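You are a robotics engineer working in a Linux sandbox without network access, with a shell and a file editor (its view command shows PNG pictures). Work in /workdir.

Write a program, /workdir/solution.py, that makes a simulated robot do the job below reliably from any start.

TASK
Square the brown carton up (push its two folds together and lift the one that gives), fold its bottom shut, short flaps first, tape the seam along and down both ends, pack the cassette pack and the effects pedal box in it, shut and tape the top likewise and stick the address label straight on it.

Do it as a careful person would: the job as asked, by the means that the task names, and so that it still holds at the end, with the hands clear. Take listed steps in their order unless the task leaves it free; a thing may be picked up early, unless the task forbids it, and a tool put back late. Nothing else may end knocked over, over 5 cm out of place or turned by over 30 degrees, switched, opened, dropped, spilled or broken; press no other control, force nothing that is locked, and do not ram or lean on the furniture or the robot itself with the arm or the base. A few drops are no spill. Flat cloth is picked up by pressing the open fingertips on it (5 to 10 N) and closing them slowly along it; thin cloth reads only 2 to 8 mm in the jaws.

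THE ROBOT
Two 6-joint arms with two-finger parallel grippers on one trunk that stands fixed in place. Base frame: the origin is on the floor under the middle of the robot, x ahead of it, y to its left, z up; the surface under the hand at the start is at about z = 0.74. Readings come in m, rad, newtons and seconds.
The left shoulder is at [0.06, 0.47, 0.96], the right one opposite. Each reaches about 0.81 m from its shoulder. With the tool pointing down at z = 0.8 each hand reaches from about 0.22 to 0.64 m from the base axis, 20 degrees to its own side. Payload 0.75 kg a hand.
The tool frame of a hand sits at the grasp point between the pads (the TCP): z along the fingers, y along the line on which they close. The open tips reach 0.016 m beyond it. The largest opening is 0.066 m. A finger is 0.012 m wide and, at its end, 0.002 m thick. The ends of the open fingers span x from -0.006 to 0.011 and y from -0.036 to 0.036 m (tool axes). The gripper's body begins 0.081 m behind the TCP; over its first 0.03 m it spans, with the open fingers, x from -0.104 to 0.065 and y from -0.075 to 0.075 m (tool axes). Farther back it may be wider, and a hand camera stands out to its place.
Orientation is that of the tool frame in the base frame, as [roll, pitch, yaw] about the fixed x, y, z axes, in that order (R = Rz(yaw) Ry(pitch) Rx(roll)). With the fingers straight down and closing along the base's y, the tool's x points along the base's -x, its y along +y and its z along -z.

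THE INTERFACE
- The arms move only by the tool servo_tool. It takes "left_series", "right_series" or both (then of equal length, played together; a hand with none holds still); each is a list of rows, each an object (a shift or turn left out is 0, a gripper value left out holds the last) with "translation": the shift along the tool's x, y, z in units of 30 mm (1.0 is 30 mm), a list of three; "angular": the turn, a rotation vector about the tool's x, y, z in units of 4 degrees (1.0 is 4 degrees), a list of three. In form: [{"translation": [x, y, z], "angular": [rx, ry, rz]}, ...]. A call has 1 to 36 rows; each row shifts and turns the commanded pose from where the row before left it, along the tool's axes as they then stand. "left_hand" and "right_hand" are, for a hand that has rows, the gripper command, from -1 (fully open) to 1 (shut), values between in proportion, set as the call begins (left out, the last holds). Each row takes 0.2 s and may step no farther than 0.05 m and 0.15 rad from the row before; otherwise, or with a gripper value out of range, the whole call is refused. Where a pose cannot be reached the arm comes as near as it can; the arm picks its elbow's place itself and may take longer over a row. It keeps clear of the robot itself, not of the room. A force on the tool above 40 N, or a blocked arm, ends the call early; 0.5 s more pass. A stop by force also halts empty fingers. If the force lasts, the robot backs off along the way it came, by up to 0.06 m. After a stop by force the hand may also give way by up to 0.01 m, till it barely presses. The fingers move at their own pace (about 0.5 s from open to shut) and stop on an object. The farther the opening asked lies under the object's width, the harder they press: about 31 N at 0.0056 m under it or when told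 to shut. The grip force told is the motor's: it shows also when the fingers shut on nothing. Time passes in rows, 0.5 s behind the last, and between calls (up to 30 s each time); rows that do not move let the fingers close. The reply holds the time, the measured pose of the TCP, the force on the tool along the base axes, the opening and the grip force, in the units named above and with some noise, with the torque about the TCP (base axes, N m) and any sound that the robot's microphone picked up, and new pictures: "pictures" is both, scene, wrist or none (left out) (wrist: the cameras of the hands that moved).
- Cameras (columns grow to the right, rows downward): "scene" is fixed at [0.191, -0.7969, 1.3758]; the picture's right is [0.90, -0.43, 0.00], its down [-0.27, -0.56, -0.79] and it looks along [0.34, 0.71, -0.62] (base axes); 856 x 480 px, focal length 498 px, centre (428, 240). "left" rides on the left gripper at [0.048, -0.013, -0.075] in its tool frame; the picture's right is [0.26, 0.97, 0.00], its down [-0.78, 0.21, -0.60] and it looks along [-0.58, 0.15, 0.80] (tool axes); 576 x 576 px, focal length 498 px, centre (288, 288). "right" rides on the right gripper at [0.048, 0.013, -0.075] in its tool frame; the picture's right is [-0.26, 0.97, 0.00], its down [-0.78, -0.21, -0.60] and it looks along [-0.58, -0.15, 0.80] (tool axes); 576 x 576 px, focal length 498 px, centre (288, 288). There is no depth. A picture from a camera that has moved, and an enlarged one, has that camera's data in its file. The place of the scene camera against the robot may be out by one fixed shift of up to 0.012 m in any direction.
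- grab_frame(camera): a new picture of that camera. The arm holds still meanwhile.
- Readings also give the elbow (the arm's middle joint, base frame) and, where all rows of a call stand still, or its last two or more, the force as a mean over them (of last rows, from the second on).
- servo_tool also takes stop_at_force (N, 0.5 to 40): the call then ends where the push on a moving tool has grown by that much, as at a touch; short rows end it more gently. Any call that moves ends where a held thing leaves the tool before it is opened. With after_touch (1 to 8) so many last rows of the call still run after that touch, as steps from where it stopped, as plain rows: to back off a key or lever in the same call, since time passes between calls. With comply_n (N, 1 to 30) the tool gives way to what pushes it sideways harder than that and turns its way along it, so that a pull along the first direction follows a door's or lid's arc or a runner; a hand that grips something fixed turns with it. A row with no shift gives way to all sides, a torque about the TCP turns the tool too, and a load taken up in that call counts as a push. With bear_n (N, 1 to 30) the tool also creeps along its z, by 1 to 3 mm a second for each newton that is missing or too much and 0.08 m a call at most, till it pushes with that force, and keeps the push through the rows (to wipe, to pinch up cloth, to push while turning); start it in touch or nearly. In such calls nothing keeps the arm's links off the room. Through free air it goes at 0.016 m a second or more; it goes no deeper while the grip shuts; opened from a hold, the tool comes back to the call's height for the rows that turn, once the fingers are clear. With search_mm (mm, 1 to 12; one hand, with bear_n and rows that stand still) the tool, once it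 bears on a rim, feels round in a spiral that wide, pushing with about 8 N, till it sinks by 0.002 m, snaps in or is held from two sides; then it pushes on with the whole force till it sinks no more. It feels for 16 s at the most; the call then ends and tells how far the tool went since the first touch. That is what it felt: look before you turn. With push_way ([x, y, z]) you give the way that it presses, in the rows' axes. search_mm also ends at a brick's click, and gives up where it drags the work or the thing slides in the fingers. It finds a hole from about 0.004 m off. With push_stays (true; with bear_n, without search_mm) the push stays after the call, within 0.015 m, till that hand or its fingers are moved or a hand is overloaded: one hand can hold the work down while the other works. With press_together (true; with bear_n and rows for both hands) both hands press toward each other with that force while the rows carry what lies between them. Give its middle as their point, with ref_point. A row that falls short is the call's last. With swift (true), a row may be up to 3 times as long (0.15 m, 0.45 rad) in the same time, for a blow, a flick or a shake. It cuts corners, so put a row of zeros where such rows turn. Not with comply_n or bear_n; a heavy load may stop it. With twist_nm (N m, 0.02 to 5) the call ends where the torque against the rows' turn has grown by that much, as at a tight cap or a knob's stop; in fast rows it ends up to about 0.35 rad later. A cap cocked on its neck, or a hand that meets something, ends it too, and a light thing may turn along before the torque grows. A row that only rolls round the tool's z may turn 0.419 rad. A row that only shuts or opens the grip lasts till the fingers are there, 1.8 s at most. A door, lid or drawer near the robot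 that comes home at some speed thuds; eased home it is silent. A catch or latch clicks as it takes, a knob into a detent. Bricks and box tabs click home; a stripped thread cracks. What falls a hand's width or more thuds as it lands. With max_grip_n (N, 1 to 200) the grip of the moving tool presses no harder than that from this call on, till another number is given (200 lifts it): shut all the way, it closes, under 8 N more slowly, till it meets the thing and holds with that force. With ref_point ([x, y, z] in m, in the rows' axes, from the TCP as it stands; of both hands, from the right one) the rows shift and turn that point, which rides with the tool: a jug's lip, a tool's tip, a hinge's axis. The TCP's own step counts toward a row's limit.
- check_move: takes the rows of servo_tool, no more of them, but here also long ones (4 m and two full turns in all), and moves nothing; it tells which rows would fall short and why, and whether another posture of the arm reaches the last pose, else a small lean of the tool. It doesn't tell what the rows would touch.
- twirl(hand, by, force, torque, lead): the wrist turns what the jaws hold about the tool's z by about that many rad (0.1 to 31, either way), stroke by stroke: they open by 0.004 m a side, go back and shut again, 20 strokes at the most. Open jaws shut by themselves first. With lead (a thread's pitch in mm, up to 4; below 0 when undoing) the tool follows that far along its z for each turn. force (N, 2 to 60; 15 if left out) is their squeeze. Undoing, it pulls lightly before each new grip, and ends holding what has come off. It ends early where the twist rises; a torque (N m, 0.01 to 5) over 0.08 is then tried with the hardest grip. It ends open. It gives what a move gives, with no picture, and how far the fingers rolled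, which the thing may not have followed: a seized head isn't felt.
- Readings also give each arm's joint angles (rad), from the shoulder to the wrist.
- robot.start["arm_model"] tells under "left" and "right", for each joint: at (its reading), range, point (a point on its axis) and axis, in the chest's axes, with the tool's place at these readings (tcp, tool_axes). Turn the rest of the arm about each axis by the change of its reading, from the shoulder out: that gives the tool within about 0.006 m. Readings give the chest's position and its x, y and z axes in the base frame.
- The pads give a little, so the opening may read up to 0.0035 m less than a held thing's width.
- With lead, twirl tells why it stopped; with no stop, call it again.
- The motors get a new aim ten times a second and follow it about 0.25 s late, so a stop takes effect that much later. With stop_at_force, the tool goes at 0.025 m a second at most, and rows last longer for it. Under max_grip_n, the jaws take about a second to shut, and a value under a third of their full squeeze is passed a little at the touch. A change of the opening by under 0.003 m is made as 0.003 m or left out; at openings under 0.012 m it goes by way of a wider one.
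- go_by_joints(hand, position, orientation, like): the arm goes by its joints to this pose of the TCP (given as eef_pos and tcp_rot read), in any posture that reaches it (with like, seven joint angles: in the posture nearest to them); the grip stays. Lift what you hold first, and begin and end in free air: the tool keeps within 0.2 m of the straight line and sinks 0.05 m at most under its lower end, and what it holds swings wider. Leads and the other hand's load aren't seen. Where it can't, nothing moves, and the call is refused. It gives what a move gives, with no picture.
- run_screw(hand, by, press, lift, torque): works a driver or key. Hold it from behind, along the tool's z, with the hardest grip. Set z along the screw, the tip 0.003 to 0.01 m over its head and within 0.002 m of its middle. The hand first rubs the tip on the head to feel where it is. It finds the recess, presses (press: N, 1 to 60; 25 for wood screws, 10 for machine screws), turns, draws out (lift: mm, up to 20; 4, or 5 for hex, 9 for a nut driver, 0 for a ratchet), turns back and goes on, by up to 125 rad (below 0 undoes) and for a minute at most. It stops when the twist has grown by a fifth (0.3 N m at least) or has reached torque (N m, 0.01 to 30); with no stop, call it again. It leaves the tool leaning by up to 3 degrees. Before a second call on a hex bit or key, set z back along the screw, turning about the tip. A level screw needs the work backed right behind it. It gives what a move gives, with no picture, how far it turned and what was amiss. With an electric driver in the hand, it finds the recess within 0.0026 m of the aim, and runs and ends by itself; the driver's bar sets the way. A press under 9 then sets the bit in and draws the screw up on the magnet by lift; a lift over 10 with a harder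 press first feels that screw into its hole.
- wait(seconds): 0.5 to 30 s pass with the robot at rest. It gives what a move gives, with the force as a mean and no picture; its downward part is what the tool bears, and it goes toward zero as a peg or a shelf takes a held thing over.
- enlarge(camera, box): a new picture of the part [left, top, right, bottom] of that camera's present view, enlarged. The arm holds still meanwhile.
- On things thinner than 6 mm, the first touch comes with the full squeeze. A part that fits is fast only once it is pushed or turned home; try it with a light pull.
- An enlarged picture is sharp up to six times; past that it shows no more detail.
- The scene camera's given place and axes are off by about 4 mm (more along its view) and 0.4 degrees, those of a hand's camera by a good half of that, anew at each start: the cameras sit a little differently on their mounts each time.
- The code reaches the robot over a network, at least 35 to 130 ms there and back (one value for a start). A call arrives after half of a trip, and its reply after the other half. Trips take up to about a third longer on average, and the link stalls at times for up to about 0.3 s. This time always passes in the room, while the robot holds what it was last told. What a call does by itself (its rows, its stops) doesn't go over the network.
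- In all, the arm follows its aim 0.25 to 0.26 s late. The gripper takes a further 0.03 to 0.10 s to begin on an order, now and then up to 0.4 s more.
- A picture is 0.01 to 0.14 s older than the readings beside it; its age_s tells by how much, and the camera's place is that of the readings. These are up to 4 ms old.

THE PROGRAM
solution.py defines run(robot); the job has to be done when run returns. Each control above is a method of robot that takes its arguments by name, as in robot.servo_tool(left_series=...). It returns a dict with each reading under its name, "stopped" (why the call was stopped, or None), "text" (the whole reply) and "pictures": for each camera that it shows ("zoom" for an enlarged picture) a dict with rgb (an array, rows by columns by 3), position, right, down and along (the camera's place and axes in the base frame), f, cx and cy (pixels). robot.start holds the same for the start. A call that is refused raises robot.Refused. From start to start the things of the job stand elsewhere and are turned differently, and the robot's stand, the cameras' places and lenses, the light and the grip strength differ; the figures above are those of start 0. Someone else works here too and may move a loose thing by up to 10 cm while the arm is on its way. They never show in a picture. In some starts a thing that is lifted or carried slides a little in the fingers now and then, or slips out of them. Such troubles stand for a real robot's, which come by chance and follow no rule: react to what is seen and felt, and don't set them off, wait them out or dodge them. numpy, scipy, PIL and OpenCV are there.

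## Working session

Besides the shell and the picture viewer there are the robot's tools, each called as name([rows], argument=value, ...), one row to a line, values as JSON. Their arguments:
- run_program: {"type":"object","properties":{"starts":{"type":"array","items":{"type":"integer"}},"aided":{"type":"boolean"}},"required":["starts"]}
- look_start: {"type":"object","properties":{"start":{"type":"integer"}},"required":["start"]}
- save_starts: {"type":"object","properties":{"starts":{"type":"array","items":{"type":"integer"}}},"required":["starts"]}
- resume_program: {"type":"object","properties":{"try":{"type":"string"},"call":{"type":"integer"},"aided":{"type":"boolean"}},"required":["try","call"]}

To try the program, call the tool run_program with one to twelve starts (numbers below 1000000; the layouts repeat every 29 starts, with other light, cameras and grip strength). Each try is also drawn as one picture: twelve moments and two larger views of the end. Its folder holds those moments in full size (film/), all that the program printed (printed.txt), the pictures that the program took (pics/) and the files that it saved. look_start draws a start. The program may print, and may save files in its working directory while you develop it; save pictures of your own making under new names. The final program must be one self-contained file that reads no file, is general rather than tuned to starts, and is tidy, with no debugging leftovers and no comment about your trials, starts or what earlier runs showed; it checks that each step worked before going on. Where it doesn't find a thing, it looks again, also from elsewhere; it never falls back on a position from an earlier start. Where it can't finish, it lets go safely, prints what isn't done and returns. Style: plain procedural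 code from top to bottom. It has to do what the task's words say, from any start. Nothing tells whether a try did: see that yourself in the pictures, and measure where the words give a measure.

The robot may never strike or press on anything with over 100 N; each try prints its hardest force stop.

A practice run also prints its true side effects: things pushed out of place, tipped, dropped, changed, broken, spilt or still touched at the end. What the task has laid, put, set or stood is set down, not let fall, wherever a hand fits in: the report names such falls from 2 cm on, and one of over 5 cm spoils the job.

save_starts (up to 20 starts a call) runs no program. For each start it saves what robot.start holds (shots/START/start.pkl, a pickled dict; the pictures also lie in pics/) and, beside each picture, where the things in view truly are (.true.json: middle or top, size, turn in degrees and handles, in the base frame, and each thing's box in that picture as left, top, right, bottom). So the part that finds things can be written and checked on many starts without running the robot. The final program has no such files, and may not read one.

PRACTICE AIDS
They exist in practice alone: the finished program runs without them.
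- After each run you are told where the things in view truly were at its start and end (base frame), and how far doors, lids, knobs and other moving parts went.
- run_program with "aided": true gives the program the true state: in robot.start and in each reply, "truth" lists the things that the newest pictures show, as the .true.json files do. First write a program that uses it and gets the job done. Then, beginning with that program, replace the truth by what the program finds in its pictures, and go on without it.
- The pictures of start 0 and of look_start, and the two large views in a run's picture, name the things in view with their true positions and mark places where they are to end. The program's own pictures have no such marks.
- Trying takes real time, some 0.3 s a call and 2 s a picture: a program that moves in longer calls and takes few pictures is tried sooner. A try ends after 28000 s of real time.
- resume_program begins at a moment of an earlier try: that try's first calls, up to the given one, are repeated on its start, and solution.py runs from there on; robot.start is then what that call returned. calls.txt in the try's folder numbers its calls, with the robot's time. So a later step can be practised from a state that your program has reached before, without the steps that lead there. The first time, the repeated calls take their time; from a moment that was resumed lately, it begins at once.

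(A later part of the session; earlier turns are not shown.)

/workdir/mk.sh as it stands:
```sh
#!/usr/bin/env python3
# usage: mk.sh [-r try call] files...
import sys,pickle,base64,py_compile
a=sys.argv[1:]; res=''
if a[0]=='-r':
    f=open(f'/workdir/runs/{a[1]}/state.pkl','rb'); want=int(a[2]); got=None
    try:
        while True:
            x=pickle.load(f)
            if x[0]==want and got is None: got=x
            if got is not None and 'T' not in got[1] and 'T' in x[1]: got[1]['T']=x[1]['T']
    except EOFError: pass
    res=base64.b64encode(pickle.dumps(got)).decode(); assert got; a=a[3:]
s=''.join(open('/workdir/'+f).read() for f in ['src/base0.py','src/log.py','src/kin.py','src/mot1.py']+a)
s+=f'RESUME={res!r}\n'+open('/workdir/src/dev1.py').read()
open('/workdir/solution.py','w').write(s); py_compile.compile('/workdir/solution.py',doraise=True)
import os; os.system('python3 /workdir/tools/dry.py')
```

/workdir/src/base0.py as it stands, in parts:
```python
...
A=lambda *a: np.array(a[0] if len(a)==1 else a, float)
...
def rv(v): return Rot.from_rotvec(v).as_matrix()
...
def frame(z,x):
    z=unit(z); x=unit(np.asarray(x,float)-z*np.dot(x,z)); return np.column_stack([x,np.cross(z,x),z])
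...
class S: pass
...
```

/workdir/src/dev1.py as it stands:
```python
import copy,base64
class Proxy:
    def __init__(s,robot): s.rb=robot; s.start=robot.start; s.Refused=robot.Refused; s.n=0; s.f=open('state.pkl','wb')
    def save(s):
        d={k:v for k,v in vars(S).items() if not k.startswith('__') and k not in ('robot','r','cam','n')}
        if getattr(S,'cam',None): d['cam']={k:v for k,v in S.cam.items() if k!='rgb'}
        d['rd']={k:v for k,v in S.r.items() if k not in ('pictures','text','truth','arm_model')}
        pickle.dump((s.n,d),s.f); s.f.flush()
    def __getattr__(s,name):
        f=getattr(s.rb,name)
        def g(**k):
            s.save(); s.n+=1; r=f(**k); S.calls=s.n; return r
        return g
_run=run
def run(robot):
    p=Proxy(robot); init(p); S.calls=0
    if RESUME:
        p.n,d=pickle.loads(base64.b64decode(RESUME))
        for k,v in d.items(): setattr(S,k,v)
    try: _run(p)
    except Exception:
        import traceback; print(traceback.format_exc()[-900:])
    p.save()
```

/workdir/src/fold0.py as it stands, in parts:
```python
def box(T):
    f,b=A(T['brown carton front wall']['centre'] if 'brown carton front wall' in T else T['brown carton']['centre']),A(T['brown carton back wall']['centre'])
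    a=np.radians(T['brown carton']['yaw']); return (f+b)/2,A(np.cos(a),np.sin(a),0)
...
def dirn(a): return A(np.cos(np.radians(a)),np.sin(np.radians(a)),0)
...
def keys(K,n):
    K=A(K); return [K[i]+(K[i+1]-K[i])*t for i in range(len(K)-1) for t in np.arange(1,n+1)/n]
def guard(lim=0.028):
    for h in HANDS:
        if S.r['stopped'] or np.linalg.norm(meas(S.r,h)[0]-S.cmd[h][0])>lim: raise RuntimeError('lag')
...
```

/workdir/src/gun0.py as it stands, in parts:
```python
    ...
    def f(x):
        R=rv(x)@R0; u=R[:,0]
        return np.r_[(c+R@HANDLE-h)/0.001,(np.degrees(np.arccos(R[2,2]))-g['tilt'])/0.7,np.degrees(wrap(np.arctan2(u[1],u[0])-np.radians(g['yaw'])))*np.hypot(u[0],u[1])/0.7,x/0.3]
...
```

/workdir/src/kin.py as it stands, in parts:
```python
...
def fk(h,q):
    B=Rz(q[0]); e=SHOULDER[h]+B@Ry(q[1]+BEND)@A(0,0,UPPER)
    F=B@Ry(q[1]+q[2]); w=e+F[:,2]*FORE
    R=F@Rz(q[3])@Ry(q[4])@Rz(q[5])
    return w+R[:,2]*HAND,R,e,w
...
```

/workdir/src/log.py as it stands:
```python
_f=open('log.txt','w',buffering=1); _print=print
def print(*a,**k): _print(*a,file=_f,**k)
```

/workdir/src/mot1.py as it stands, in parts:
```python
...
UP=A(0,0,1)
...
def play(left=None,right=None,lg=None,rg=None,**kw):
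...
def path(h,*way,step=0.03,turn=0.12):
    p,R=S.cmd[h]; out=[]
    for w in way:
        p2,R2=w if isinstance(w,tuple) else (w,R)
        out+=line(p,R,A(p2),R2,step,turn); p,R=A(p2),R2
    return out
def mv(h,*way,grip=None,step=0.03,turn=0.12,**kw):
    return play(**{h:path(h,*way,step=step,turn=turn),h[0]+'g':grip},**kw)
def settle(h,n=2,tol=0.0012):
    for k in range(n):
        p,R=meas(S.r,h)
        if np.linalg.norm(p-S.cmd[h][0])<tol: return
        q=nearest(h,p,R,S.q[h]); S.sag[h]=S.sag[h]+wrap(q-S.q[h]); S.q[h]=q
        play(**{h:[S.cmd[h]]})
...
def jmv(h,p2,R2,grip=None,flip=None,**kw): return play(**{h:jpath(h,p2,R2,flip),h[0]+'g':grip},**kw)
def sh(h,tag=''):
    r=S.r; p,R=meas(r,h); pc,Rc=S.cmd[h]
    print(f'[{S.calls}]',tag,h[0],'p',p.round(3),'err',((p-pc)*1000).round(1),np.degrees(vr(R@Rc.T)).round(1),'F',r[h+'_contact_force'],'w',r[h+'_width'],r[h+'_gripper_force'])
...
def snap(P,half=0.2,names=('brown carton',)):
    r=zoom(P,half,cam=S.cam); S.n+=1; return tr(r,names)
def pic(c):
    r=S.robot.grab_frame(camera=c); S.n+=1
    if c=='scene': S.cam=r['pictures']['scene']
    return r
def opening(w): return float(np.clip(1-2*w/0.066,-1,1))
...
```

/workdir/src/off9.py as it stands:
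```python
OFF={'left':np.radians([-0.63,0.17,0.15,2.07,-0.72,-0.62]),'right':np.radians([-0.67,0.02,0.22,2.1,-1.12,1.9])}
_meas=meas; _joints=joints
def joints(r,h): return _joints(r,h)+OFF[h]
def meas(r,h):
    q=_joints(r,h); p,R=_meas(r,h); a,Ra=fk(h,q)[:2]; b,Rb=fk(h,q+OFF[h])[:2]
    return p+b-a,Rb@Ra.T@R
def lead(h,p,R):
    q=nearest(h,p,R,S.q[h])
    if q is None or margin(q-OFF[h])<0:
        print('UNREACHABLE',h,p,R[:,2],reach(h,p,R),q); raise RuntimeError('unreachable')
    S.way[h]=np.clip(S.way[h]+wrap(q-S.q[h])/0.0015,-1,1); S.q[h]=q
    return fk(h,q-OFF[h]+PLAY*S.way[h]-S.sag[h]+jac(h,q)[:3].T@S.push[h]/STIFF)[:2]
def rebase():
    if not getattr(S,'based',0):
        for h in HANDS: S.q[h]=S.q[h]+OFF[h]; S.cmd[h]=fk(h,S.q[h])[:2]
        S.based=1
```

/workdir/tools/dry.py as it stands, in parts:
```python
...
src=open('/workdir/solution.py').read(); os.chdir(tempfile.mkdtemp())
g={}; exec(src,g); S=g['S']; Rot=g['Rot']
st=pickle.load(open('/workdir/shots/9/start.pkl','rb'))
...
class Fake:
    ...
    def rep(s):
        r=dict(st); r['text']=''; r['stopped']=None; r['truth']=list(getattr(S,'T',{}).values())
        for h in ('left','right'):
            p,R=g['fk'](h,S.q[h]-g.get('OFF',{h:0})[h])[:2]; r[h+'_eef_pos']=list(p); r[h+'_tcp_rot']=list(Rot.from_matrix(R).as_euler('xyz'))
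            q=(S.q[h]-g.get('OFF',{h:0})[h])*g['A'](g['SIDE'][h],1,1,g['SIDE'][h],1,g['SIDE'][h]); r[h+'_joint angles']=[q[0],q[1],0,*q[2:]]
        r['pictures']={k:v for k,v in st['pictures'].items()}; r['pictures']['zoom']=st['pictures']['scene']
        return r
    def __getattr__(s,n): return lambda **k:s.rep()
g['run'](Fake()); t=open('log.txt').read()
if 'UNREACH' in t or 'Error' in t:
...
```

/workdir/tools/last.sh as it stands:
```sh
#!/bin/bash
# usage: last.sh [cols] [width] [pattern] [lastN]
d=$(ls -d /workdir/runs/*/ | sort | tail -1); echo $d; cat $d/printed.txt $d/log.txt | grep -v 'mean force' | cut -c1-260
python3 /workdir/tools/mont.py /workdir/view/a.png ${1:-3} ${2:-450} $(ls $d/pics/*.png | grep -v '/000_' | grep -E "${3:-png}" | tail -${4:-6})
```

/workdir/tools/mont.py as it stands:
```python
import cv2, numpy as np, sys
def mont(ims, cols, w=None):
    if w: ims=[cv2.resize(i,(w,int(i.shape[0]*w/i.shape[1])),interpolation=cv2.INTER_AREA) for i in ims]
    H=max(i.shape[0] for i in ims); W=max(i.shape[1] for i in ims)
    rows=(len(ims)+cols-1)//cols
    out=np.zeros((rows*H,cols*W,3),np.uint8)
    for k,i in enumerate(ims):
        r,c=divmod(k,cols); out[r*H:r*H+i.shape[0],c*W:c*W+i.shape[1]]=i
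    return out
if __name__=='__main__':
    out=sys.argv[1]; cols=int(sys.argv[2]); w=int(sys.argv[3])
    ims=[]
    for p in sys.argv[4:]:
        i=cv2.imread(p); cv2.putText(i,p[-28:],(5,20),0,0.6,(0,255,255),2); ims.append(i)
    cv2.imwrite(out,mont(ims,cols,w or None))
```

```bash
cd /workdir; tools/last.sh 3 520 png 6
```

```text
/workdir/runs/059_start9/
   T[221]: brown carton [0.273, -0.08, 0.862] yaw -73.0 tilt 88 | bb=90 bw=91 fb=90 lb=90 lw=89 rb=90 rw=89 
   roller [ 0.404 -0.198  0.947] u [ 0.19 -0.45 -0.87] w [-0.93 -0.38  0.  ] in tool [-166.  -32.  119.] rot [ 0.7 37.8 -0.3]
[224]  l p [ 0.355 -0.052  0.934] err [ 7.1 -3.5 24.1] [-2.6 -2.3  0.2] F [1.4, -1.7, 15.6] w 0.066 0.0
[224]  r p [ 0.386 -0.126  1.104] err [-2.6  2.9  2.7] [ 0.6 -0.5 -0.2] F [0.4, 2.0, -1.3] w 0.0218 33.4
   roller [ 0.407 -0.194  0.911] u [ 0.19 -0.45 -0.87] w [-0.93 -0.36 -0.02] in tool [-165.  -33.  119.] rot [-0.5 37.8  0.3]
[226]  l p [ 0.355 -0.052  0.934] err [ 7.1 -3.4 24.1] [-2.6 -2.5  0.2] F [0.3, -0.4, 15.8] w 0.066 0.1
[226]  r p [ 0.373 -0.092  1.101] err [ 1.9 -5.4 -0.6] [-1.8 -0.3 -0.2] F [-1.3, -9.8, -5.7] w 0.0218 33.2
   roller [ 0.395 -0.171  0.911] u [ 0.19 -0.5  -0.85] w [-0.93 -0.36 -0.  ] in tool [-166.  -30.  119.] rot [-0.9 37.8 -0.4]
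   text: ['heard: rip']
[228]  l p [ 0.356 -0.052  0.934] err [ 8.  -3.  23.9] [-2.7 -2.4  0.4] F [-0.2, -0.4, 13.0] w 0.066 0.0
[228]  r p [ 0.358 -0.055  1.111] err [ 1.5 -5.3  9.1] [-1.7 -1.5  0.5] F [-2.4, -6.5, 0.5] w 0.0228 32.4
   roller [ 0.381 -0.151  0.929] u [ 0.21 -0.57 -0.79] w [-0.92 -0.38  0.03] in tool [-173.  -14.  112.] rot [-0.1 35.6 -5.8]
[230]  l p [ 0.356 -0.052  0.934] err [ 8.  -3.  23.9] [-2.7 -2.4  0.4] F [-0.6, -0.8, 15.0] w 0.066 0.0
[230]  r p [ 0.35  -0.044  1.162] err [-3.8  0.3 -0.3] [ 0.6 -0.4 -0.4] F [-1.5, -7.1, -6.5] w 0.0216 32.8
   roller [ 0.371 -0.131  0.974] u [ 0.18 -0.53 -0.83] w [-0.94 -0.35  0.02] in tool [-171.  -33.  114.] rot [ 0.2 36.   0.3]
   T[232]: brown carton [0.273, -0.075, 0.862] yaw -74.0 tilt 88 | bb=90 bw=91 fb=90 lb=90 lw=89 rb=90 rw=89 
```

View /workdir/view/a.png

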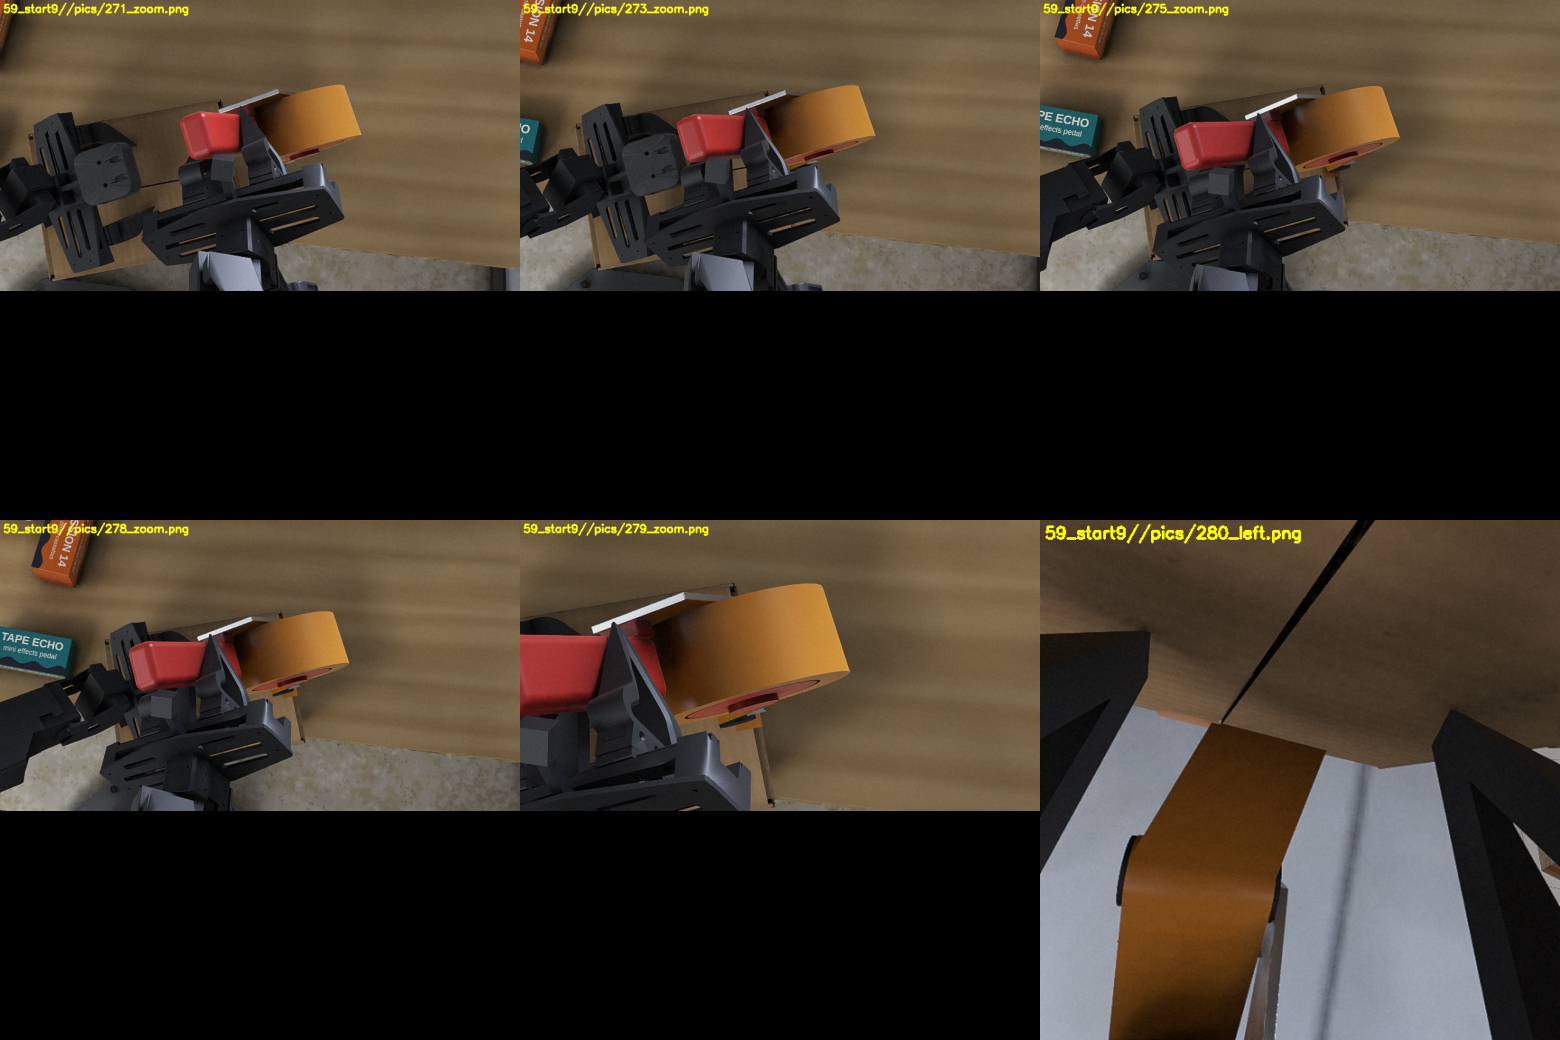

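```bash
cd /workdir; cat > src/fold1.py <<'E'
HL,HW=0.1067,0.0767
def pt(s,w,z): return S.c+S.d*s+np.cross(S.d,UP)*w+UP*z
def look(half=0.2):
    T=snap(S.c,half); T={**S.T,**T}; c,u=box(T); c[2]=S.c[2]; S.c=c; S.d=u*np.sign(u@S.d); S.f=np.cross(S.d,UP); print('     c',c.round(4),np.degrees(np.arctan2(S.d[1],S.d[0])).round(1))
def lean(m,ga): ga=np.radians(ga); return -m*np.sin(ga)-UP*np.cos(ga)
def creaser(a,z,ga,w,s=0.04):
    R=frame(lean(S.d,ga),-S.f); e=R[:,1]*np.sign(R[:,1]@-S.d)
    return pt(HL-a,s-HW,z)-e*w/2-R[:,2]*0.016,R
def poker(m,s,w,z,ga):
    R=frame(lean(m,ga),-UP); return pt(s,w,z)-R[:,2]*0.016,R
def about(pose,P,w): Q=rv(w); return P+Q@(pose[0]-P),Q@pose[1]
def arc(r,be,off=0.003):
    be=np.radians(be); return r*np.sin(be)-off*np.cos(be),0.0035+r*np.cos(be)+off*np.sin(be)
def go(h,P,**k): play(**{h:P},**k); sh(h); guard()
E
cat > exp/f11.py <<'E'
def run(robot):
    rebase(); S.c=A(0.412,-0.121,0.913); S.d=dirn(131); look()
    p,R=S.cmd['right']; sft=A(0.45,-0.125,0.913)-S.c
    mv('right',p+UP*0.03,p+sft+UP*0.03,p+sft,step=0.01); settle('right'); look()
    p,R=S.cmd['right']; mv('right',(p-UP*0.012+S.f*0.007,rv(np.cross(UP,S.f)*0.08)@R),step=0.004); sh('right'); look()
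    w=0.05
    jmv('left',*creaser(-0.06,0.1,35,w),grip=opening(w)); mv('left',creaser(-0.02,0.062,35,w)); settle('left')
    go('left',[creaser(*k,w) for k in keys([(-0.02,0.062,35),(0.005,0.062,35),(0.02,0.057,35),(0.04,0.035,30)],4)]); snap(S.c)
    go('left',[creaser(*k,w) for k in keys([(0.04,0.035,30),(0.047,0.0,25),(0.045,-0.035,20)],5)]); snap(S.c)
    for w in (0.038,0.027,0.016):
        go('left',[creaser(w*0.94-0.002,-0.035,20,w)],lg=opening(w))
    look(); robot.wait(seconds=12); snap(S.c); pic('left')
    go('left',[creaser(*k,0.05) for k in keys([(0.016,-0.035,20),(0.045,-0.03,20),(0.04,0.03,25),(0.0,0.06,35)],3)],lg=opening(0.05)); look()
E
./mk.sh -r 041_start9 106 src/off9.py src/fold0.py src/fold1.py exp/f11.py | cut -c1-200
```

```text
dry ok
```

resume_program(try="041_start9", call=106, aided=true)

```text
start 9: the program ran to its end; ended at 303 s after 14 calls; force stops 1, the hardest at 40 N; side effects: post carton back is still touched; post carton right bottom is still touched; picture: runs/060_start9/film.png
truly, at the start (base frame, m): brown carton middle [0.49, -0.055, 0.742], turned -90.0 degrees; cassette pack middle [0.548, 0.108, 0.775], turned 164.0 degrees; brown carton inside top [0.445, -0.055, 0.818], turned -90.0 degrees; effects pedal box middle [0.387, 0.18, 0.764], turned -94.0 degrees; address label middle [0.62, 0.24, 0.815], turned -90.0 degrees; brown carton back bottom flap middle [0.401, -0.205, 0.751], turned to 0.0 degrees (shut 90.0, open 0.0); brown carton front bottom flap middle [0.401, -0.055, 0.742], turned to 0.0 degrees (shut 90.0, open 0.0); brown carton back wall middle [0.49, -0.205, 0.751], turned to 178.0 degrees (shut 90.0, open 0.0); brown carton left bottom flap middle [0.405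, -0.025, 0.748], turned to 0.0 degrees (shut 90.0, open 0.0); brown carton left wall middle [0.49, -0.025, 0.748], turned to 2.0 degrees (shut 90.0, open 0.0); brown carton back top flap middle [0.579, -0.205, 0.751], turned to 0.0 degrees (shut 90.0, open 0.0); brown carton front top flap middle [0.579, -0.055, 0.742], turned to 0.0 degrees (shut 90.0, open 0.0); brown carton left top flap middle [0.575, -0.025, 0.748], turned to 0.0 degrees (shut 90.0, open 0.0); label feeder middle [0.646, 0.24, 0.777], turned -90.0 degrees; red tape gun middle [0.529, -0.486, 0.769], turned 10.0 degrees
truly, at the end (base frame, m): brown carton middle [0.522, -0.079, 0.866], turned 130.0 degrees; cassette pack middle [0.551, 0.159, 0.775], turned 172.0 degrees; effects pedal box middle [0.387, 0.18, 0.764], turned -94.0 degrees; address label middle [0.62, 0.24, 0.815], turned -90.0 degrees; brown carton back bottom flap middle [0.407, -0.183, 0.955], turned to -1.3 degrees (shut 90.0, open 0.0); brown carton right bottom flap middle [0.416, -0.07, 0.938], turned to 48.8 degrees (shut 90.0, open 0.0); brown carton back wall middle [0.408, -0.182, 0.866], turned to 88.0 degrees (shut 90.0, open 0.0); brown carton right wall middle [0.396, -0.049, 0.866], turned to 92.0 degrees (shut 90.0, open 0.0); brown carton left bottom flap middle [0.533, -0.212, 0.951], turned to 0.2 degrees (shut 90.0, open 0.0); brown carton back top flap middle [0.406, -0.183, 0.778], turned to -3.4 degrees (shut 90.0, open 0.0); brown carton left wall middle [0.534, -0.212, 0.866], turned to 92.0 degrees (shut 90.0, open 0.0); brown carton front bottom flap middle [0.522, -0.079, 0.955], turned to 0.0 degrees (shut 90.0, open 0.0); brown carton right top flap middle [0.396, -0.049, 0.782], turned to -0.0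 degrees (shut 90.0, open 0.0); brown carton left top flap middle [0.533, -0.212, 0.782], turned to 1.3 degrees (shut 90.0, open 0.0); brown carton front top flap middle [0.52, -0.08, 0.778], turned to 3.1 degrees (shut 90.0, open 0.0); red tape gun middle [0.529, -0.486, 0.769], turned 10.0 degrees
truly, parts that move: brown carton back bottom flap turns from 90 (shut) to 0 (open) degrees: 0 at the start, -1.3 to 1.6 on the way, -1.3 at the end; brown carton front bottom flap turns from 90 (shut) to 0 (open) degrees: 0 at the start, -0.1 to 1.1 on the way, 0 at the end; brown carton back wall turns from 90 (shut) to 0 (open) degrees: 178 at the start, 45 to 178 on the way, 88 at the end; brown carton left bottom flap turns from 90 (shut) to 0 (open) degrees: 0 at the start, 0 to 0.4 on the way, 0.2 at the end; brown carton left wall turns from 90 (shut) to 0 (open) degrees: 2 at the start, 2 to 135 on the way, 92 at the end; brown carton back top flap turns from 90 (shut) to 0 (open) degrees: 0 at the start, -4.5 to 0 on the way, -3.4 at the end; brown carton front top flap turns from 90 (shut) to 0 (open) degrees: 0 at the start, 0 to 4.7 on the way, 3.1 at the end; brown carton left top flap turns from 90 (shut) to 0 (open) degrees: 0 at the start, 0 to 6.9 on the way, 1.3 at the end
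```

```bash
cd /workdir; tools/last.sh 3 480 png 6
```

```text
/workdir/runs/060_start9/
   T[107]: brown carton [0.473, -0.078, 0.869] yaw 131.0 tilt 91 | bb=1 bt=-1 bw=96 fb=0 ft=1 lb=0 lt=1 lw=84 rb=-0 rt=-0 rw=84 
     c [ 0.41  -0.122  0.913] 131.0
   T[111]: brown carton [0.515, -0.083, 0.87] yaw 131.0 tilt 91 | bb=1 bt=-1 bw=96 fb=0 ft=1 lb=0 lt=1 lw=84 rb=-0 rt=-0 rw=84 
     c [ 0.452  -0.1275  0.913 ] 131.0
[112]  r p [ 0.389 -0.156  0.922] err [ 0.8  3.6 17.9] [ 1.5 -1.5  0.3] F [-7.6, -4.1, 22.6] w 0.0026 33.1
   T[113]: brown carton [0.52, -0.079, 0.866] yaw 131.0 tilt 90 | bb=1 bt=-4 bw=96 fb=0 ft=5 lb=0 lt=1 lw=84 rb=-0 rt=-0 rw=84 
     c [ 0.457 -0.123  0.913] 131.0
[118]  l p [ 0.362 -0.074  0.962] err [-3.8  0.2 12.7] [-0.8 -0.5 -0.7] F [-11.8, 19.4, 5.8] w 0.0486 0.0
   T[119]: brown carton [0.521, -0.078, 0.866] yaw 131.0 tilt 90 | bb=-1 bt=-4 bw=94 fb=0 ft=5 lb=0 lt=1 lw=86 rb=41 rt=-0 rw=86 
   text: ['stops so far: 1, the hardest at 40 N']
STOPPED stopped in row 9 (left hand): the force on the tool passed its limit at 40 N (the readings
[120]  l p [ 0.374 -0.081  0.953] err [0. 0. 0.] [0. 0. 0.] F [3.1, -3.5, 5.5] w 0.0493 0.1
Traceback (most recent call last):
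  File "solution.py", line 320, in run
    try: _run(p)
         ~~~~^^^
  File "solution.py", line 295, in run
    go('left',[creaser(*k,w) for k in keys([(0.04,0.035,30),(0.047,0.0,25),(0.045,-0.035,20)],5)]); snap(S.c)
    ~~^^^^^^^^^^^^^^^^^^^^^^^^^^^^^^^^^^^^^^^^^^^^^^^^^^^^^^^^^^^^^^^^^^^^^^^^^^^^^^^^^^^^^^^^^^^^
  File "solution.py", line 286, in go
    def go(h,P,**k): play(**{h:P},**k); sh(h); guard()
                                               ~~~~~^^
  File "solution.py", line 260, in guard
    if S.r['stopped'] or np.linalg.norm(meas(S.r,h)[0]-S.cmd[h][0])>lim: raise RuntimeError('lag')
                                                                         ^^^^^^^^^^^^^^^^^^^^^^^^^
RuntimeError: lag
```

View /workdir/view/a.png

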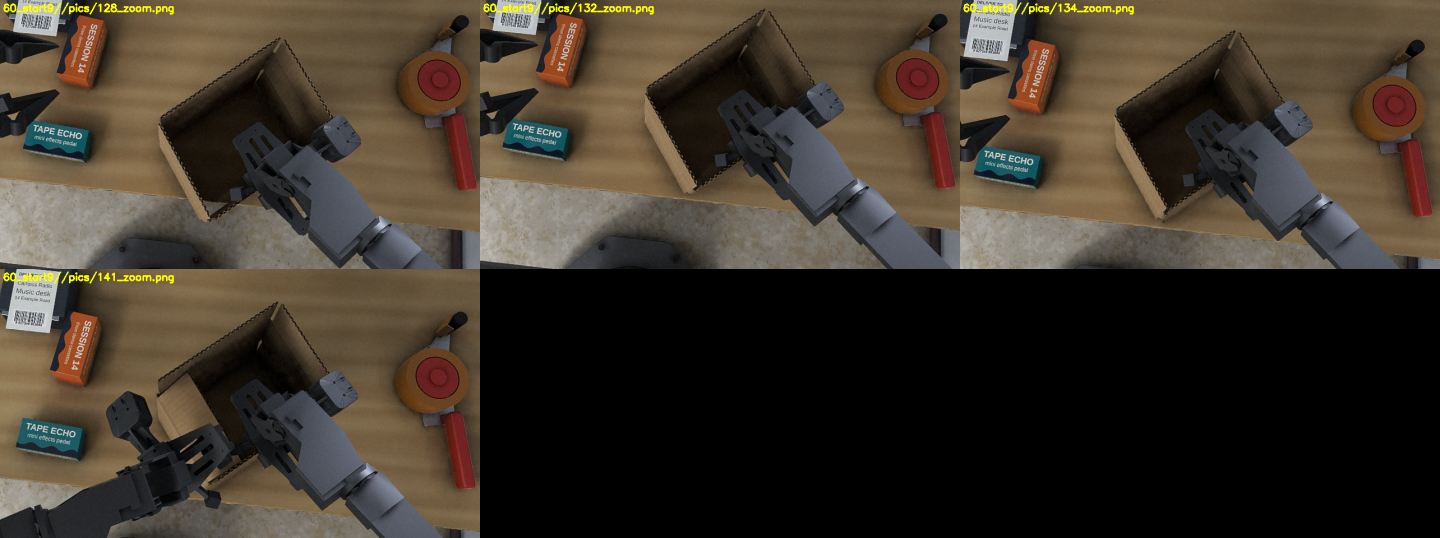

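```bash
cd /workdir; cat > tools/coll.py <<'E'
import numpy as np
def bx(lo,hi): lo,hi=np.array(lo,float),np.array(hi,float); return ((lo+hi)/2,np.eye(3),(hi-lo)/2)
def hand(h,w):
    s=1 if h=='right' else -1
    P={'body':bx([-.025,-.075,-.11],[.025,.075,-.078]),'motor':bx([-.03,-.035,-.2],[.03,.035,-.11]),
       'cam':bx([.038,.013*s-.012,-.09],[.065,.013*s+.012,-.065]),'dummy':bx([-.104,-.021,-.135],[-.055,.021,-.09]),'mount':bx([-.06,-.015,-.14],[-.025,.015,-.12])}
    for k,sg in (('f+',1),('f-',-1)):
        for i in range(8):
            t=(i+.6)/8; z1=.016-.094*i/8; z0=z1-.094/8; tt=min(1,t*.094/.081); th=.002+.024*tt; hw=.006+.024*tt
            ys=sorted([sg*w/2,sg*(w/2+th)]); P[f'{k}{i}']=bx([-hw+.002*(1-tt),ys[0],z0],[hw+.002*(1-tt),ys[1],z1])
    return P
def place(P,p,R): return {k:(p+R@c,R@Q,e) for k,(c,Q,e) in P.items()}
def arm(h,q,w,fk):
    p,R,e,wr=fk(h,q); P=place(hand(h,w),p,R)
    z=(wr-e)/np.linalg.norm(wr-e); x=np.cross(z,[0.1,0.2,1]); x/=np.linalg.norm(x)
    P['fore']=((e+wr)/2+z*0.01,np.column_stack([x,np.cross(z,x),z]),np.array([.033,.033,.16])); return P
def pts(b):
    c,Q,e=b; g=[np.linspace(-x,x,max(2,int(2*x/.008)+2)) for x in e]
    G=np.stack(np.meshgrid(*g),-1).reshape(-1,3); G=G[(np.abs(G)>e-1e-9).any(1)]; return c+G@Q.T
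def sd(X,b):
    c,Q,e=b; q=np.abs((X-c)@Q)-e; return (np.linalg.norm(np.maximum(q,0),axis=1)+np.minimum(q.max(1),0)).min()
def dist(P1,P2,lim):
    out={}
    for k1,a in P1.items():
        X=None
        for k2,b in P2.items():
            if sd(a[0][None],b)-np.linalg.norm(a[2])>lim: continue
            if X is None: X=pts(a)
            v=sd(X,b)
            if v<lim: out[(k1,k2)]=v
    return out
def carton(c,d,ang,HL=.1067,HW=.0767):
    U=np.array([0,0,1.]); f=np.cross(d,U); P={}; H=c[2]-.74
    for k,m,D,L,dz in (('A',d,HL,HW-.004,0),('B',-d,HL,HW-.004,0),('far',f,HW,HL,.0035),('near',-f,HW,HL,.0035)):
        t=np.cross(U,m); P['w'+k]=(c+m*D+U*(dz-H)/2,np.column_stack([t,m,U]),np.array([L,.002,(H+dz)/2]))
        if ang.get(k) is not None:
            a=np.radians(ang[k]); r=U*np.cos(a)-m*np.sin(a); P[k]=(c+m*D+U*dz+r*.0375,np.column_stack([t,np.cross(r,t),r]),np.array([L,.002,.0375]))
    return P
def gun(ro,Rg):
    o=ro-Rg@np.array([.1415,-.051,0])
    return place({'roll':bx([-.006,-.033,-.024],[.079,.053,.029]),'roll2':bx([-.016,-.012,-.024],[.089,.032,.029]),'roll3':bx([.015,-.043,-.024],[.058,.063,.029]),'plate':bx([-.03,-.035,-.029],[.12,.02,-.026]),'handle':bx([-.153,-.029,-.02],[-.023,-.005,.012])},o,Rg)
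E
cat >> tools/dry.py <<'E'
E
python3 - <<'E'
s=open('/workdir/tools/dry.py').read()
s=s.replace("g['run'](Fake())","""sys.path.insert(0,'/workdir/tools'); import coll
W={h:st[h+'_width'] for h in ('left','right')}; worst={}
_play=g['play']
def play(left=None,right=None,lg=None,rg=None,**kw):
    for h,x in (('left',lg),('right',rg)):
        if x is not None: W[h]=max(0.003,(1-x)*0.033)
    q=dict(S.q); P={'left':left or [],'right':right or []}; n=max(map(len,P.values())); rep={}
    for k in sorted({*range(0,n,2),n-1}):
        for h in P:
            if P[h]:
                x=g['nearest'](h,*P[h][min(k,len(P[h])-1)],q[h]); q[h]=q[h] if x is None else x
        M={h:coll.arm(h,q[h],W[h],g['fk']) for h in P}
        if getattr(S,'g',None) is not None and getattr(S,'armed',0):
            p,R=g['fk']('right',q['right'])[:2]; M['right'].update(coll.gun(p+R@S.g[0],R@S.g[1]))
        D={('L'+a,'R'+b):v for (a,b),v in coll.dist(M['left'],M['right'],0.015).items()}
        if getattr(S,'ang',None):
            C=coll.carton(S.c,S.d,S.ang); C['table']=coll.bx([0.3,-1,0.7],[1,1,0.74])
            for h in P:
                if P[h]: D.update({(h[0].upper()+a,b):v for (a,b),v in coll.dist({k:v for k,v in M[h].items() if k[:2] not in ('f+','f-') or int(k[2])>3},C,0.004).items()})
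        for key,v in D.items():
            key=tuple(x[:3] if x[1:3] in ('f+','f-') else x for x in key); rep[key]=min(rep.get(key,1),v)
    if rep:
        import traceback; ln=[f.lineno for f in traceback.extract_stack() if f.name=='run' and f.filename=='<string>'][-1]
        print('  near',src.split('\\n')[ln-1].strip()[:50],'|',' '.join(f'{a}/{b}:{v*1000:.0f}' for (a,b),v in sorted(rep.items(),key=lambda x:x[1])[:5]))
    return _play(left,right,lg,rg,**kw)
g['play']=play
g['run'](Fake())""")
open('/workdir/tools/dry.py','w').write(s)
E
sed -i 's/^    w=0.05$/    w=0.05; S.ang=dict(B=0,near=0,far=0)/' exp/f11.py; ./mk.sh -r 041_start9 106 src/off9.py src/fold0.py src/fold1.py exp/f11.py | cut -c1-200
```

```text
  near go('left',[creaser(*k,w) for k in keys([(0.04,0.03 | Lbody/Rcam:-2 Lcam/near:-0 Lf-/Rcam:15
  near go('left',[creaser(w*0.94-0.002,-0.035,20,w)],lg=o | Lcam/near:0 Lbody/Rcam:3
  near go('left',[creaser(w*0.94-0.002,-0.035,20,w)],lg=o | Lcam/near:-0 Lbody/Rcam:9
  near go('left',[creaser(w*0.94-0.002,-0.035,20,w)],lg=o | Lcam/near:-0 Lbody/Rcam:14
  near go('left',[creaser(*k,0.05) for k in keys([(0.016, | Lbody/Rcam:-2 Lcam/near:-0
dry ok
```

```bash
cd /workdir; sed -i 's/R=frame(lean(S.d,ga),-S.f)/R=frame(lean(S.d,ga),S.f)/' src/fold1.py; cat > exp/f11.py <<'E'
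def run(robot):
    rebase(); S.c=A(0.412,-0.121,0.913); S.d=dirn(131); look()
    p,R=S.cmd['right']; sft=A(0.45,-0.125,0.913)-S.c
    mv('right',p+UP*0.03,p+sft+UP*0.03,p+sft,step=0.01); mv('right',S.cmd['right'][0],grip=0); look(); S.ang=dict(B=0,near=0,far=0)
    R=frame(lean(-S.d,15),S.d); p=pt(-0.045,-HW,-0.012)-R[:,2]*0.016
    mv('right',(p,R)); settle('right'); mv('right',p,grip=1); look()
    mv('right',(p-UP*0.01+S.f*0.005,rv(np.cross(UP,S.f)*0.08)@R),step=0.004); sh('right'); look()
    w=0.05
    jmv('left',*creaser(-0.06,0.1,35,w),grip=opening(w)); mv('left',creaser(-0.02,0.062,35,w)); settle('left')
    go('left',[creaser(*k,w) for k in keys([(-0.02,0.062,35),(0.005,0.062,35),(0.02,0.057,35),(0.04,0.035,30)],4)]); snap(S.c)
    go('left',[creaser(*k,w) for k in keys([(0.04,0.035,30),(0.047,0.0,25),(0.045,-0.035,22)],5)]); snap(S.c)
    for w in (0.038,0.027,0.016):
        go('left',[creaser(w*0.93-0.002,-0.035,22,w)],lg=opening(w))
    look(); robot.wait(seconds=12); snap(S.c); pic('left')
    go('left',[creaser(*k,0.05) for k in keys([(0.016,-0.035,22),(0.045,-0.03,22),(0.04,0.03,25),(0.0,0.06,35)],3)],lg=opening(0.05)); look()
E
./mk.sh -r 041_start9 106 src/off9.py src/fold0.py src/fold1.py exp/f11.py | cut -c1-200
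```

```text
  near mv('right',(p,R)); settle('right'); mv('right',p,g | Rbody/near:-2 Rcam/near:-1 Rf-/near:3
  near mv('right',(p,R)); settle('right'); mv('right',p,g | Rcam/near:-1 Rf-/near:-1 Rf+/near:-1 Rbody/near:2
  near mv('right',(p-UP*0.01+S.f*0.005,rv(np.cross(UP,S.f | Rf-/near:-2 Rbody/near:-2 Rf+/near:2 Rcam/near:3
dry ok
```

```bash
cd /workdir; sed -i 's/R=frame(lean(-S.d,15),S.d); p=pt(-0.045,-HW,-0.012)/R=frame(lean(-S.d,0),S.d); p=pt(-0.045,-HW,-0.007)/' exp/f11.py; ./mk.sh -r 041_start9 106 src/off9.py src/fold0.py src/fold1.py exp/f11.py | cut -c1-200
```

```text
  near mv('right',(p,R)); settle('right'); mv('right',p,g | Rcam/near:-1 Rf-/near:3
  near mv('right',(p,R)); settle('right'); mv('right',p,g | Rcam/near:-1 Rf+/near:-1 Rf-/near:-1
  near mv('right',(p-UP*0.01+S.f*0.005,rv(np.cross(UP,S.f | Rf-/near:-2 Rbody/near:-1 Rf+/near:2 Rcam/near:2
dry ok
```

resume_program(try="041_start9", call=106, aided=true)

```text
start 9: the program ran to its end; ended at 309 s after 16 calls; force stops 1, the hardest at 40 N; side effects: post carton back is still touched; post carton back bottom is still touched; post carton right bottom is still touched; picture: runs/061_start9/film.png
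truly, at the start (base frame, m): brown carton middle [0.49, -0.055, 0.742], turned -90.0 degrees; cassette pack middle [0.548, 0.108, 0.775], turned 164.0 degrees; brown carton inside top [0.445, -0.055, 0.818], turned -90.0 degrees; effects pedal box middle [0.387, 0.18, 0.764], turned -94.0 degrees; address label middle [0.62, 0.24, 0.815], turned -90.0 degrees; brown carton back bottom flap middle [0.401, -0.205, 0.751], turned to 0.0 degrees (shut 90.0, open 0.0); brown carton front bottom flap middle [0.401, -0.055, 0.742], turned to 0.0 degrees (shut 90.0, open 0.0); brown carton back wall middle [0.49, -0.205, 0.751], turned to 178.0 degrees (shut 90.0, open 0.0); brown carton left bottom flap middle [0.405, -0.025, 0.748], turned to 0.0 degrees (shut 90.0, open 0.0); brown carton left wall middle [0.49, -0.025, 0.748], turned to 2.0 degrees (shut 90.0, open 0.0); brown carton back top flap middle [0.579, -0.205, 0.751], turned to 0.0 degrees (shut 90.0, open 0.0); brown carton front top flap middle [0.579, -0.055, 0.742], turned to 0.0 degrees (shut 90.0, open 0.0); brown carton left top flap middle [0.575, -0.025, 0.748], turned to 0.0 degrees (shut 90.0, open 0.0); label feeder middle [0.646, 0.24, 0.777], turned -90.0 degrees; red tape gun middle [0.529, -0.486, 0.769], turned 10.0 degrees
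truly, at the end (base frame, m): brown carton middle [0.522, -0.08, 0.866], turned 130.0 degrees; cassette pack middle [0.551, 0.159, 0.775], turned 172.0 degrees; brown carton inside top [0.463, -0.13, 0.911], turned 130.0 degrees; effects pedal box middle [0.387, 0.18, 0.764], turned -94.0 degrees; address label middle [0.62, 0.24, 0.815], turned -90.0 degrees; brown carton right bottom flap middle [0.411, -0.072, 0.931], turned to 62.5 degrees (shut 90.0, open 0.0); brown carton back bottom flap middle [0.398, -0.173, 0.955], turned to -1.9 degrees (shut 90.0, open 0.0); brown carton back wall middle [0.398, -0.172, 0.866], turned to 93.7 degrees (shut 90.0, open 0.0); brown carton right wall middle [0.391, -0.045, 0.866], turned to 86.3 degrees (shut 90.0, open 0.0); brown carton left bottom flap middle [0.529, -0.208, 0.951], turned to 0.2 degrees (shut 90.0, open 0.0); brown carton left wall middle [0.529, -0.208, 0.866], turned to 86.3 degrees (shut 90.0, open 0.0); brown carton front bottom flap middle [0.522, -0.08, 0.955], turned to 0.0 degrees (shut 90.0, open 0.0); brown carton back top flap middle [0.397, -0.174, 0.778], turned to -3.4 degrees (shut 90.0, open 0.0); brown carton right top flap middle [0.391, -0.045, 0.781], turned to -0.0 degrees (shut 90.0, open 0.0); brown carton left top flap middle [0.528, -0.207, 0.781], turned to 1.3 degrees (shut 90.0, open 0.0); brown carton front top flap middle [0.519, -0.082, 0.778], turned to 4.2 degrees (shut 90.0, open 0.0)
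truly, parts that move: brown carton back bottom flap turns from 90 (shut) to 0 (open) degrees: 0 at the start, -2.3 to 1.2 on the way, -1.9 at the end; brown carton front bottom flap turns from 90 (shut) to 0 (open) degrees: 0 at the start, 0 to 0 on the way, 0 at the end; brown carton back wall turns from 90 (shut) to 0 (open) degrees: 178 at the start, 93.7 to 178 on the way, 93.7 at the end; brown carton left bottom flap turns from 90 (shut) to 0 (open) degrees: 0 at the start, 0 to 0.3 on the way, 0.2 at the end; brown carton left wall turns from 90 (shut) to 0 (open) degrees: 2 at the start, 2 to 86.3 on the way, 86.3 at the end; brown carton back top flap turns from 90 (shut) to 0 (open) degrees: 0 at the start, -3.9 to 0 on the way, -3.4 at the end; brown carton front top flap turns from 90 (shut) to 0 (open) degrees: 0 at the start, 0 to 5.2 on the way, 4.2 at the end; brown carton left top flap turns from 90 (shut) to 0 (open) degrees: 0 at the start, 0 to 1.4 on the way, 1.3 at the end
```

```bash
cd /workdir; tools/last.sh 3 420 png 6
```

```text
/workdir/runs/061_start9/
   T[107]: brown carton [0.473, -0.078, 0.869] yaw 131.0 tilt 91 | bb=1 bt=-1 bw=96 fb=0 ft=1 lb=0 lt=1 lw=84 rb=-0 rt=-0 rw=84 
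     c [ 0.41  -0.122  0.913] 131.0
   T[110]: brown carton [0.517, -0.081, 0.866] yaw 131.0 tilt 90 | bb=1 bt=-1 bw=96 fb=0 ft=1 lb=0 lt=1 lw=84 rb=-0 rt=-0 rw=84 
     c [ 0.4545 -0.1255  0.913 ] 131.0
   T[114]: brown carton [0.516, -0.085, 0.867] yaw 131.0 tilt 90 | bb=1 bt=-0 bw=96 fb=0 ft=1 lb=0 lt=1 lw=84 rb=-0 rt=-0 rw=84 
     c [ 0.453  -0.1285  0.913 ] 131.0
[115]  r p [ 0.432 -0.207  0.922] err [ 2.5 -0.8 10.3] [ 0.5 -1.2 -0. ] F [-5.0, -4.7, 8.7] w 0.0027 33.4
   T[116]: brown carton [0.52, -0.081, 0.866] yaw 131.0 tilt 90 | bb=1 bt=-3 bw=96 fb=0 ft=5 lb=0 lt=1 lw=84 rb=-0 rt=-0 rw=84 
     c [ 0.457 -0.125  0.913] 131.0
[120]  l p [ 0.365 -0.08   0.956] err [-1.  -3.2  6.7] [-0.9 -0.3 -0.2] F [-7.6, 12.7, 3.2] w 0.0495 0.0
   T[121]: brown carton [0.521, -0.08, 0.866] yaw 131.0 tilt 90 | bb=-2 bt=-4 bw=95 fb=0 ft=5 lb=0 lt=1 lw=85 rb=49 rt=-0 rw=85 
   text: ['stops so far: 1, the hardest at 40 N']
STOPPED stopped in row 10 (left hand): the force on the tool passed its limit at 40 N (the reading
[122]  l p [ 0.373 -0.087  0.945] err [0. 0. 0.] [0. 0. 0.] F [-1.9, 3.0, 3.6] w 0.0503 0.8
Traceback (most recent call last):
  File "solution.py", line 322, in run
    try: _run(p)
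         ~~~~^^^
  File "solution.py", line 297, in run
    go('left',[creaser(*k,w) for k in keys([(0.04,0.035,30),(0.047,0.0,25),(0.045,-0.035,22)],5)]); snap(S.c)
    ~~^^^^^^^^^^^^^^^^^^^^^^^^^^^^^^^^^^^^^^^^^^^^^^^^^^^^^^^^^^^^^^^^^^^^^^^^^^^^^^^^^^^^^^^^^^^^
  File "solution.py", line 286, in go
    def go(h,P,**k): play(**{h:P},**k); sh(h); guard()
                                               ~~~~~^^
  File "solution.py", line 260, in guard
    if S.r['stopped'] or np.linalg.norm(meas(S.r,h)[0]-S.cmd[h][0])>lim: raise RuntimeError('lag')
                                                                         ^^^^^^^^^^^^^^^^^^^^^^^^^
RuntimeError: lag
```

View /workdir/view/a.png

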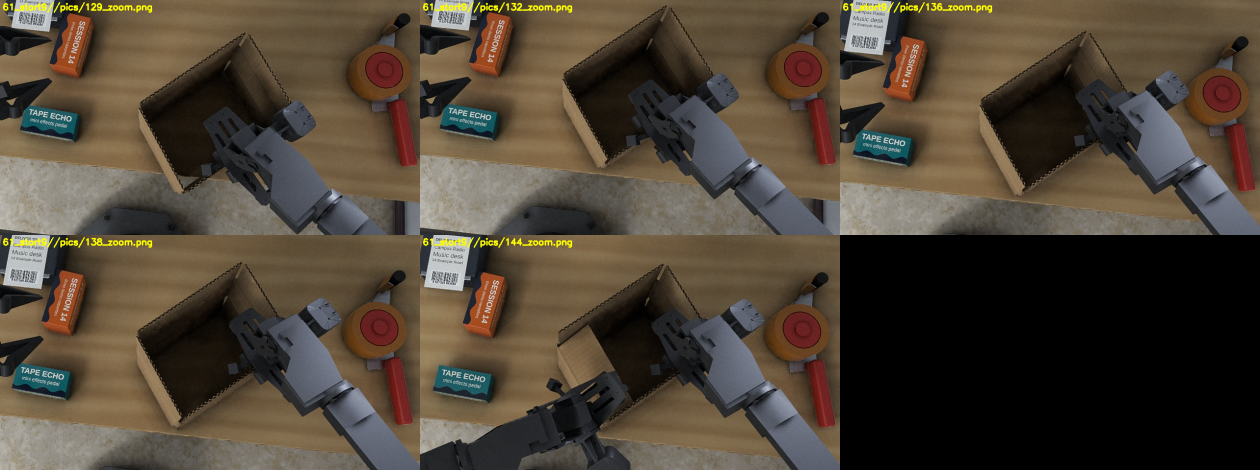

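```bash
cd /workdir; python3 - <<'E'
s=open('/workdir/tools/dry.py').read()
s=s.replace("        for key,v in D.items():","""            for h in P:
                if P[h]: D.update({(h[0].upper()+a[:2]+'tip',b):v for (a,b),v in coll.dist({k:v for k,v in M[h].items() if k[:2] in ('f+','f-') and int(k[2])<=3},{k:v for k,v in C.items() if k[0]=='w'},0.003).items()})
        for key,v in D.items():""").replace("key=tuple(x[:3] if x[1:3] in ('f+','f-') else x for x in key)","key=tuple(x[:3] if x[1:3] in ('f+','f-') and len(x)==4 else x for x in key)")
open('/workdir/tools/dry.py','w').write(s)
E
cat > exp/f11.py <<'E'
def run(robot):
    w=0.066; S.ang=dict(B=0,near=0,far=0)
    jmv('left',*creaser(-0.06,0.1,35,w),grip=opening(w)); mv('left',creaser(-0.02,0.062,35,w)); settle('left')
    go('left',[creaser(*k,w) for k in keys([(-0.02,0.062,35),(0.005,0.062,35),(0.02,0.057,35),(0.042,0.04,25)],4)]); snap(S.c)
    go('left',[creaser(*k,w) for k in keys([(0.042,0.04,25),(0.048,0.0,22)],5)]); snap(S.c)
    go('left',[creaser(*k,w) for k in keys([(0.048,0.0,22),(0.05,-0.03,22)],5)]); snap(S.c)
    for w in (0.052,0.04,0.028,0.016):
        go('left',[creaser(w*0.93-0.002,-0.032,22,w)],lg=opening(w))
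    look(); robot.wait(seconds=12); snap(S.c); pic('left')
    go('left',[creaser(*k,0.055) for k in keys([(0.016,-0.032,22),(0.045,-0.03,22),(0.04,0.03,25),(0.0,0.06,35)],3)],lg=opening(0.055)); look()
E
./mk.sh -r 061_start9 116 src/off9.py src/fold0.py src/fold1.py exp/f11.py | cut -c1-200
```

```text
  near go('left',[creaser(w*0.93-0.002,-0.032,22,w)],lg=o | Lf-tip/wA:-0
  near go('left',[creaser(w*0.93-0.002,-0.032,22,w)],lg=o | Lf-tip/wA:-0
  near go('left',[creaser(w*0.93-0.002,-0.032,22,w)],lg=o | Lf-tip/wA:-0
  near go('left',[creaser(w*0.93-0.002,-0.032,22,w)],lg=o | Lf-tip/wA:-0 Lf+tip/wA:1
dry ok
```

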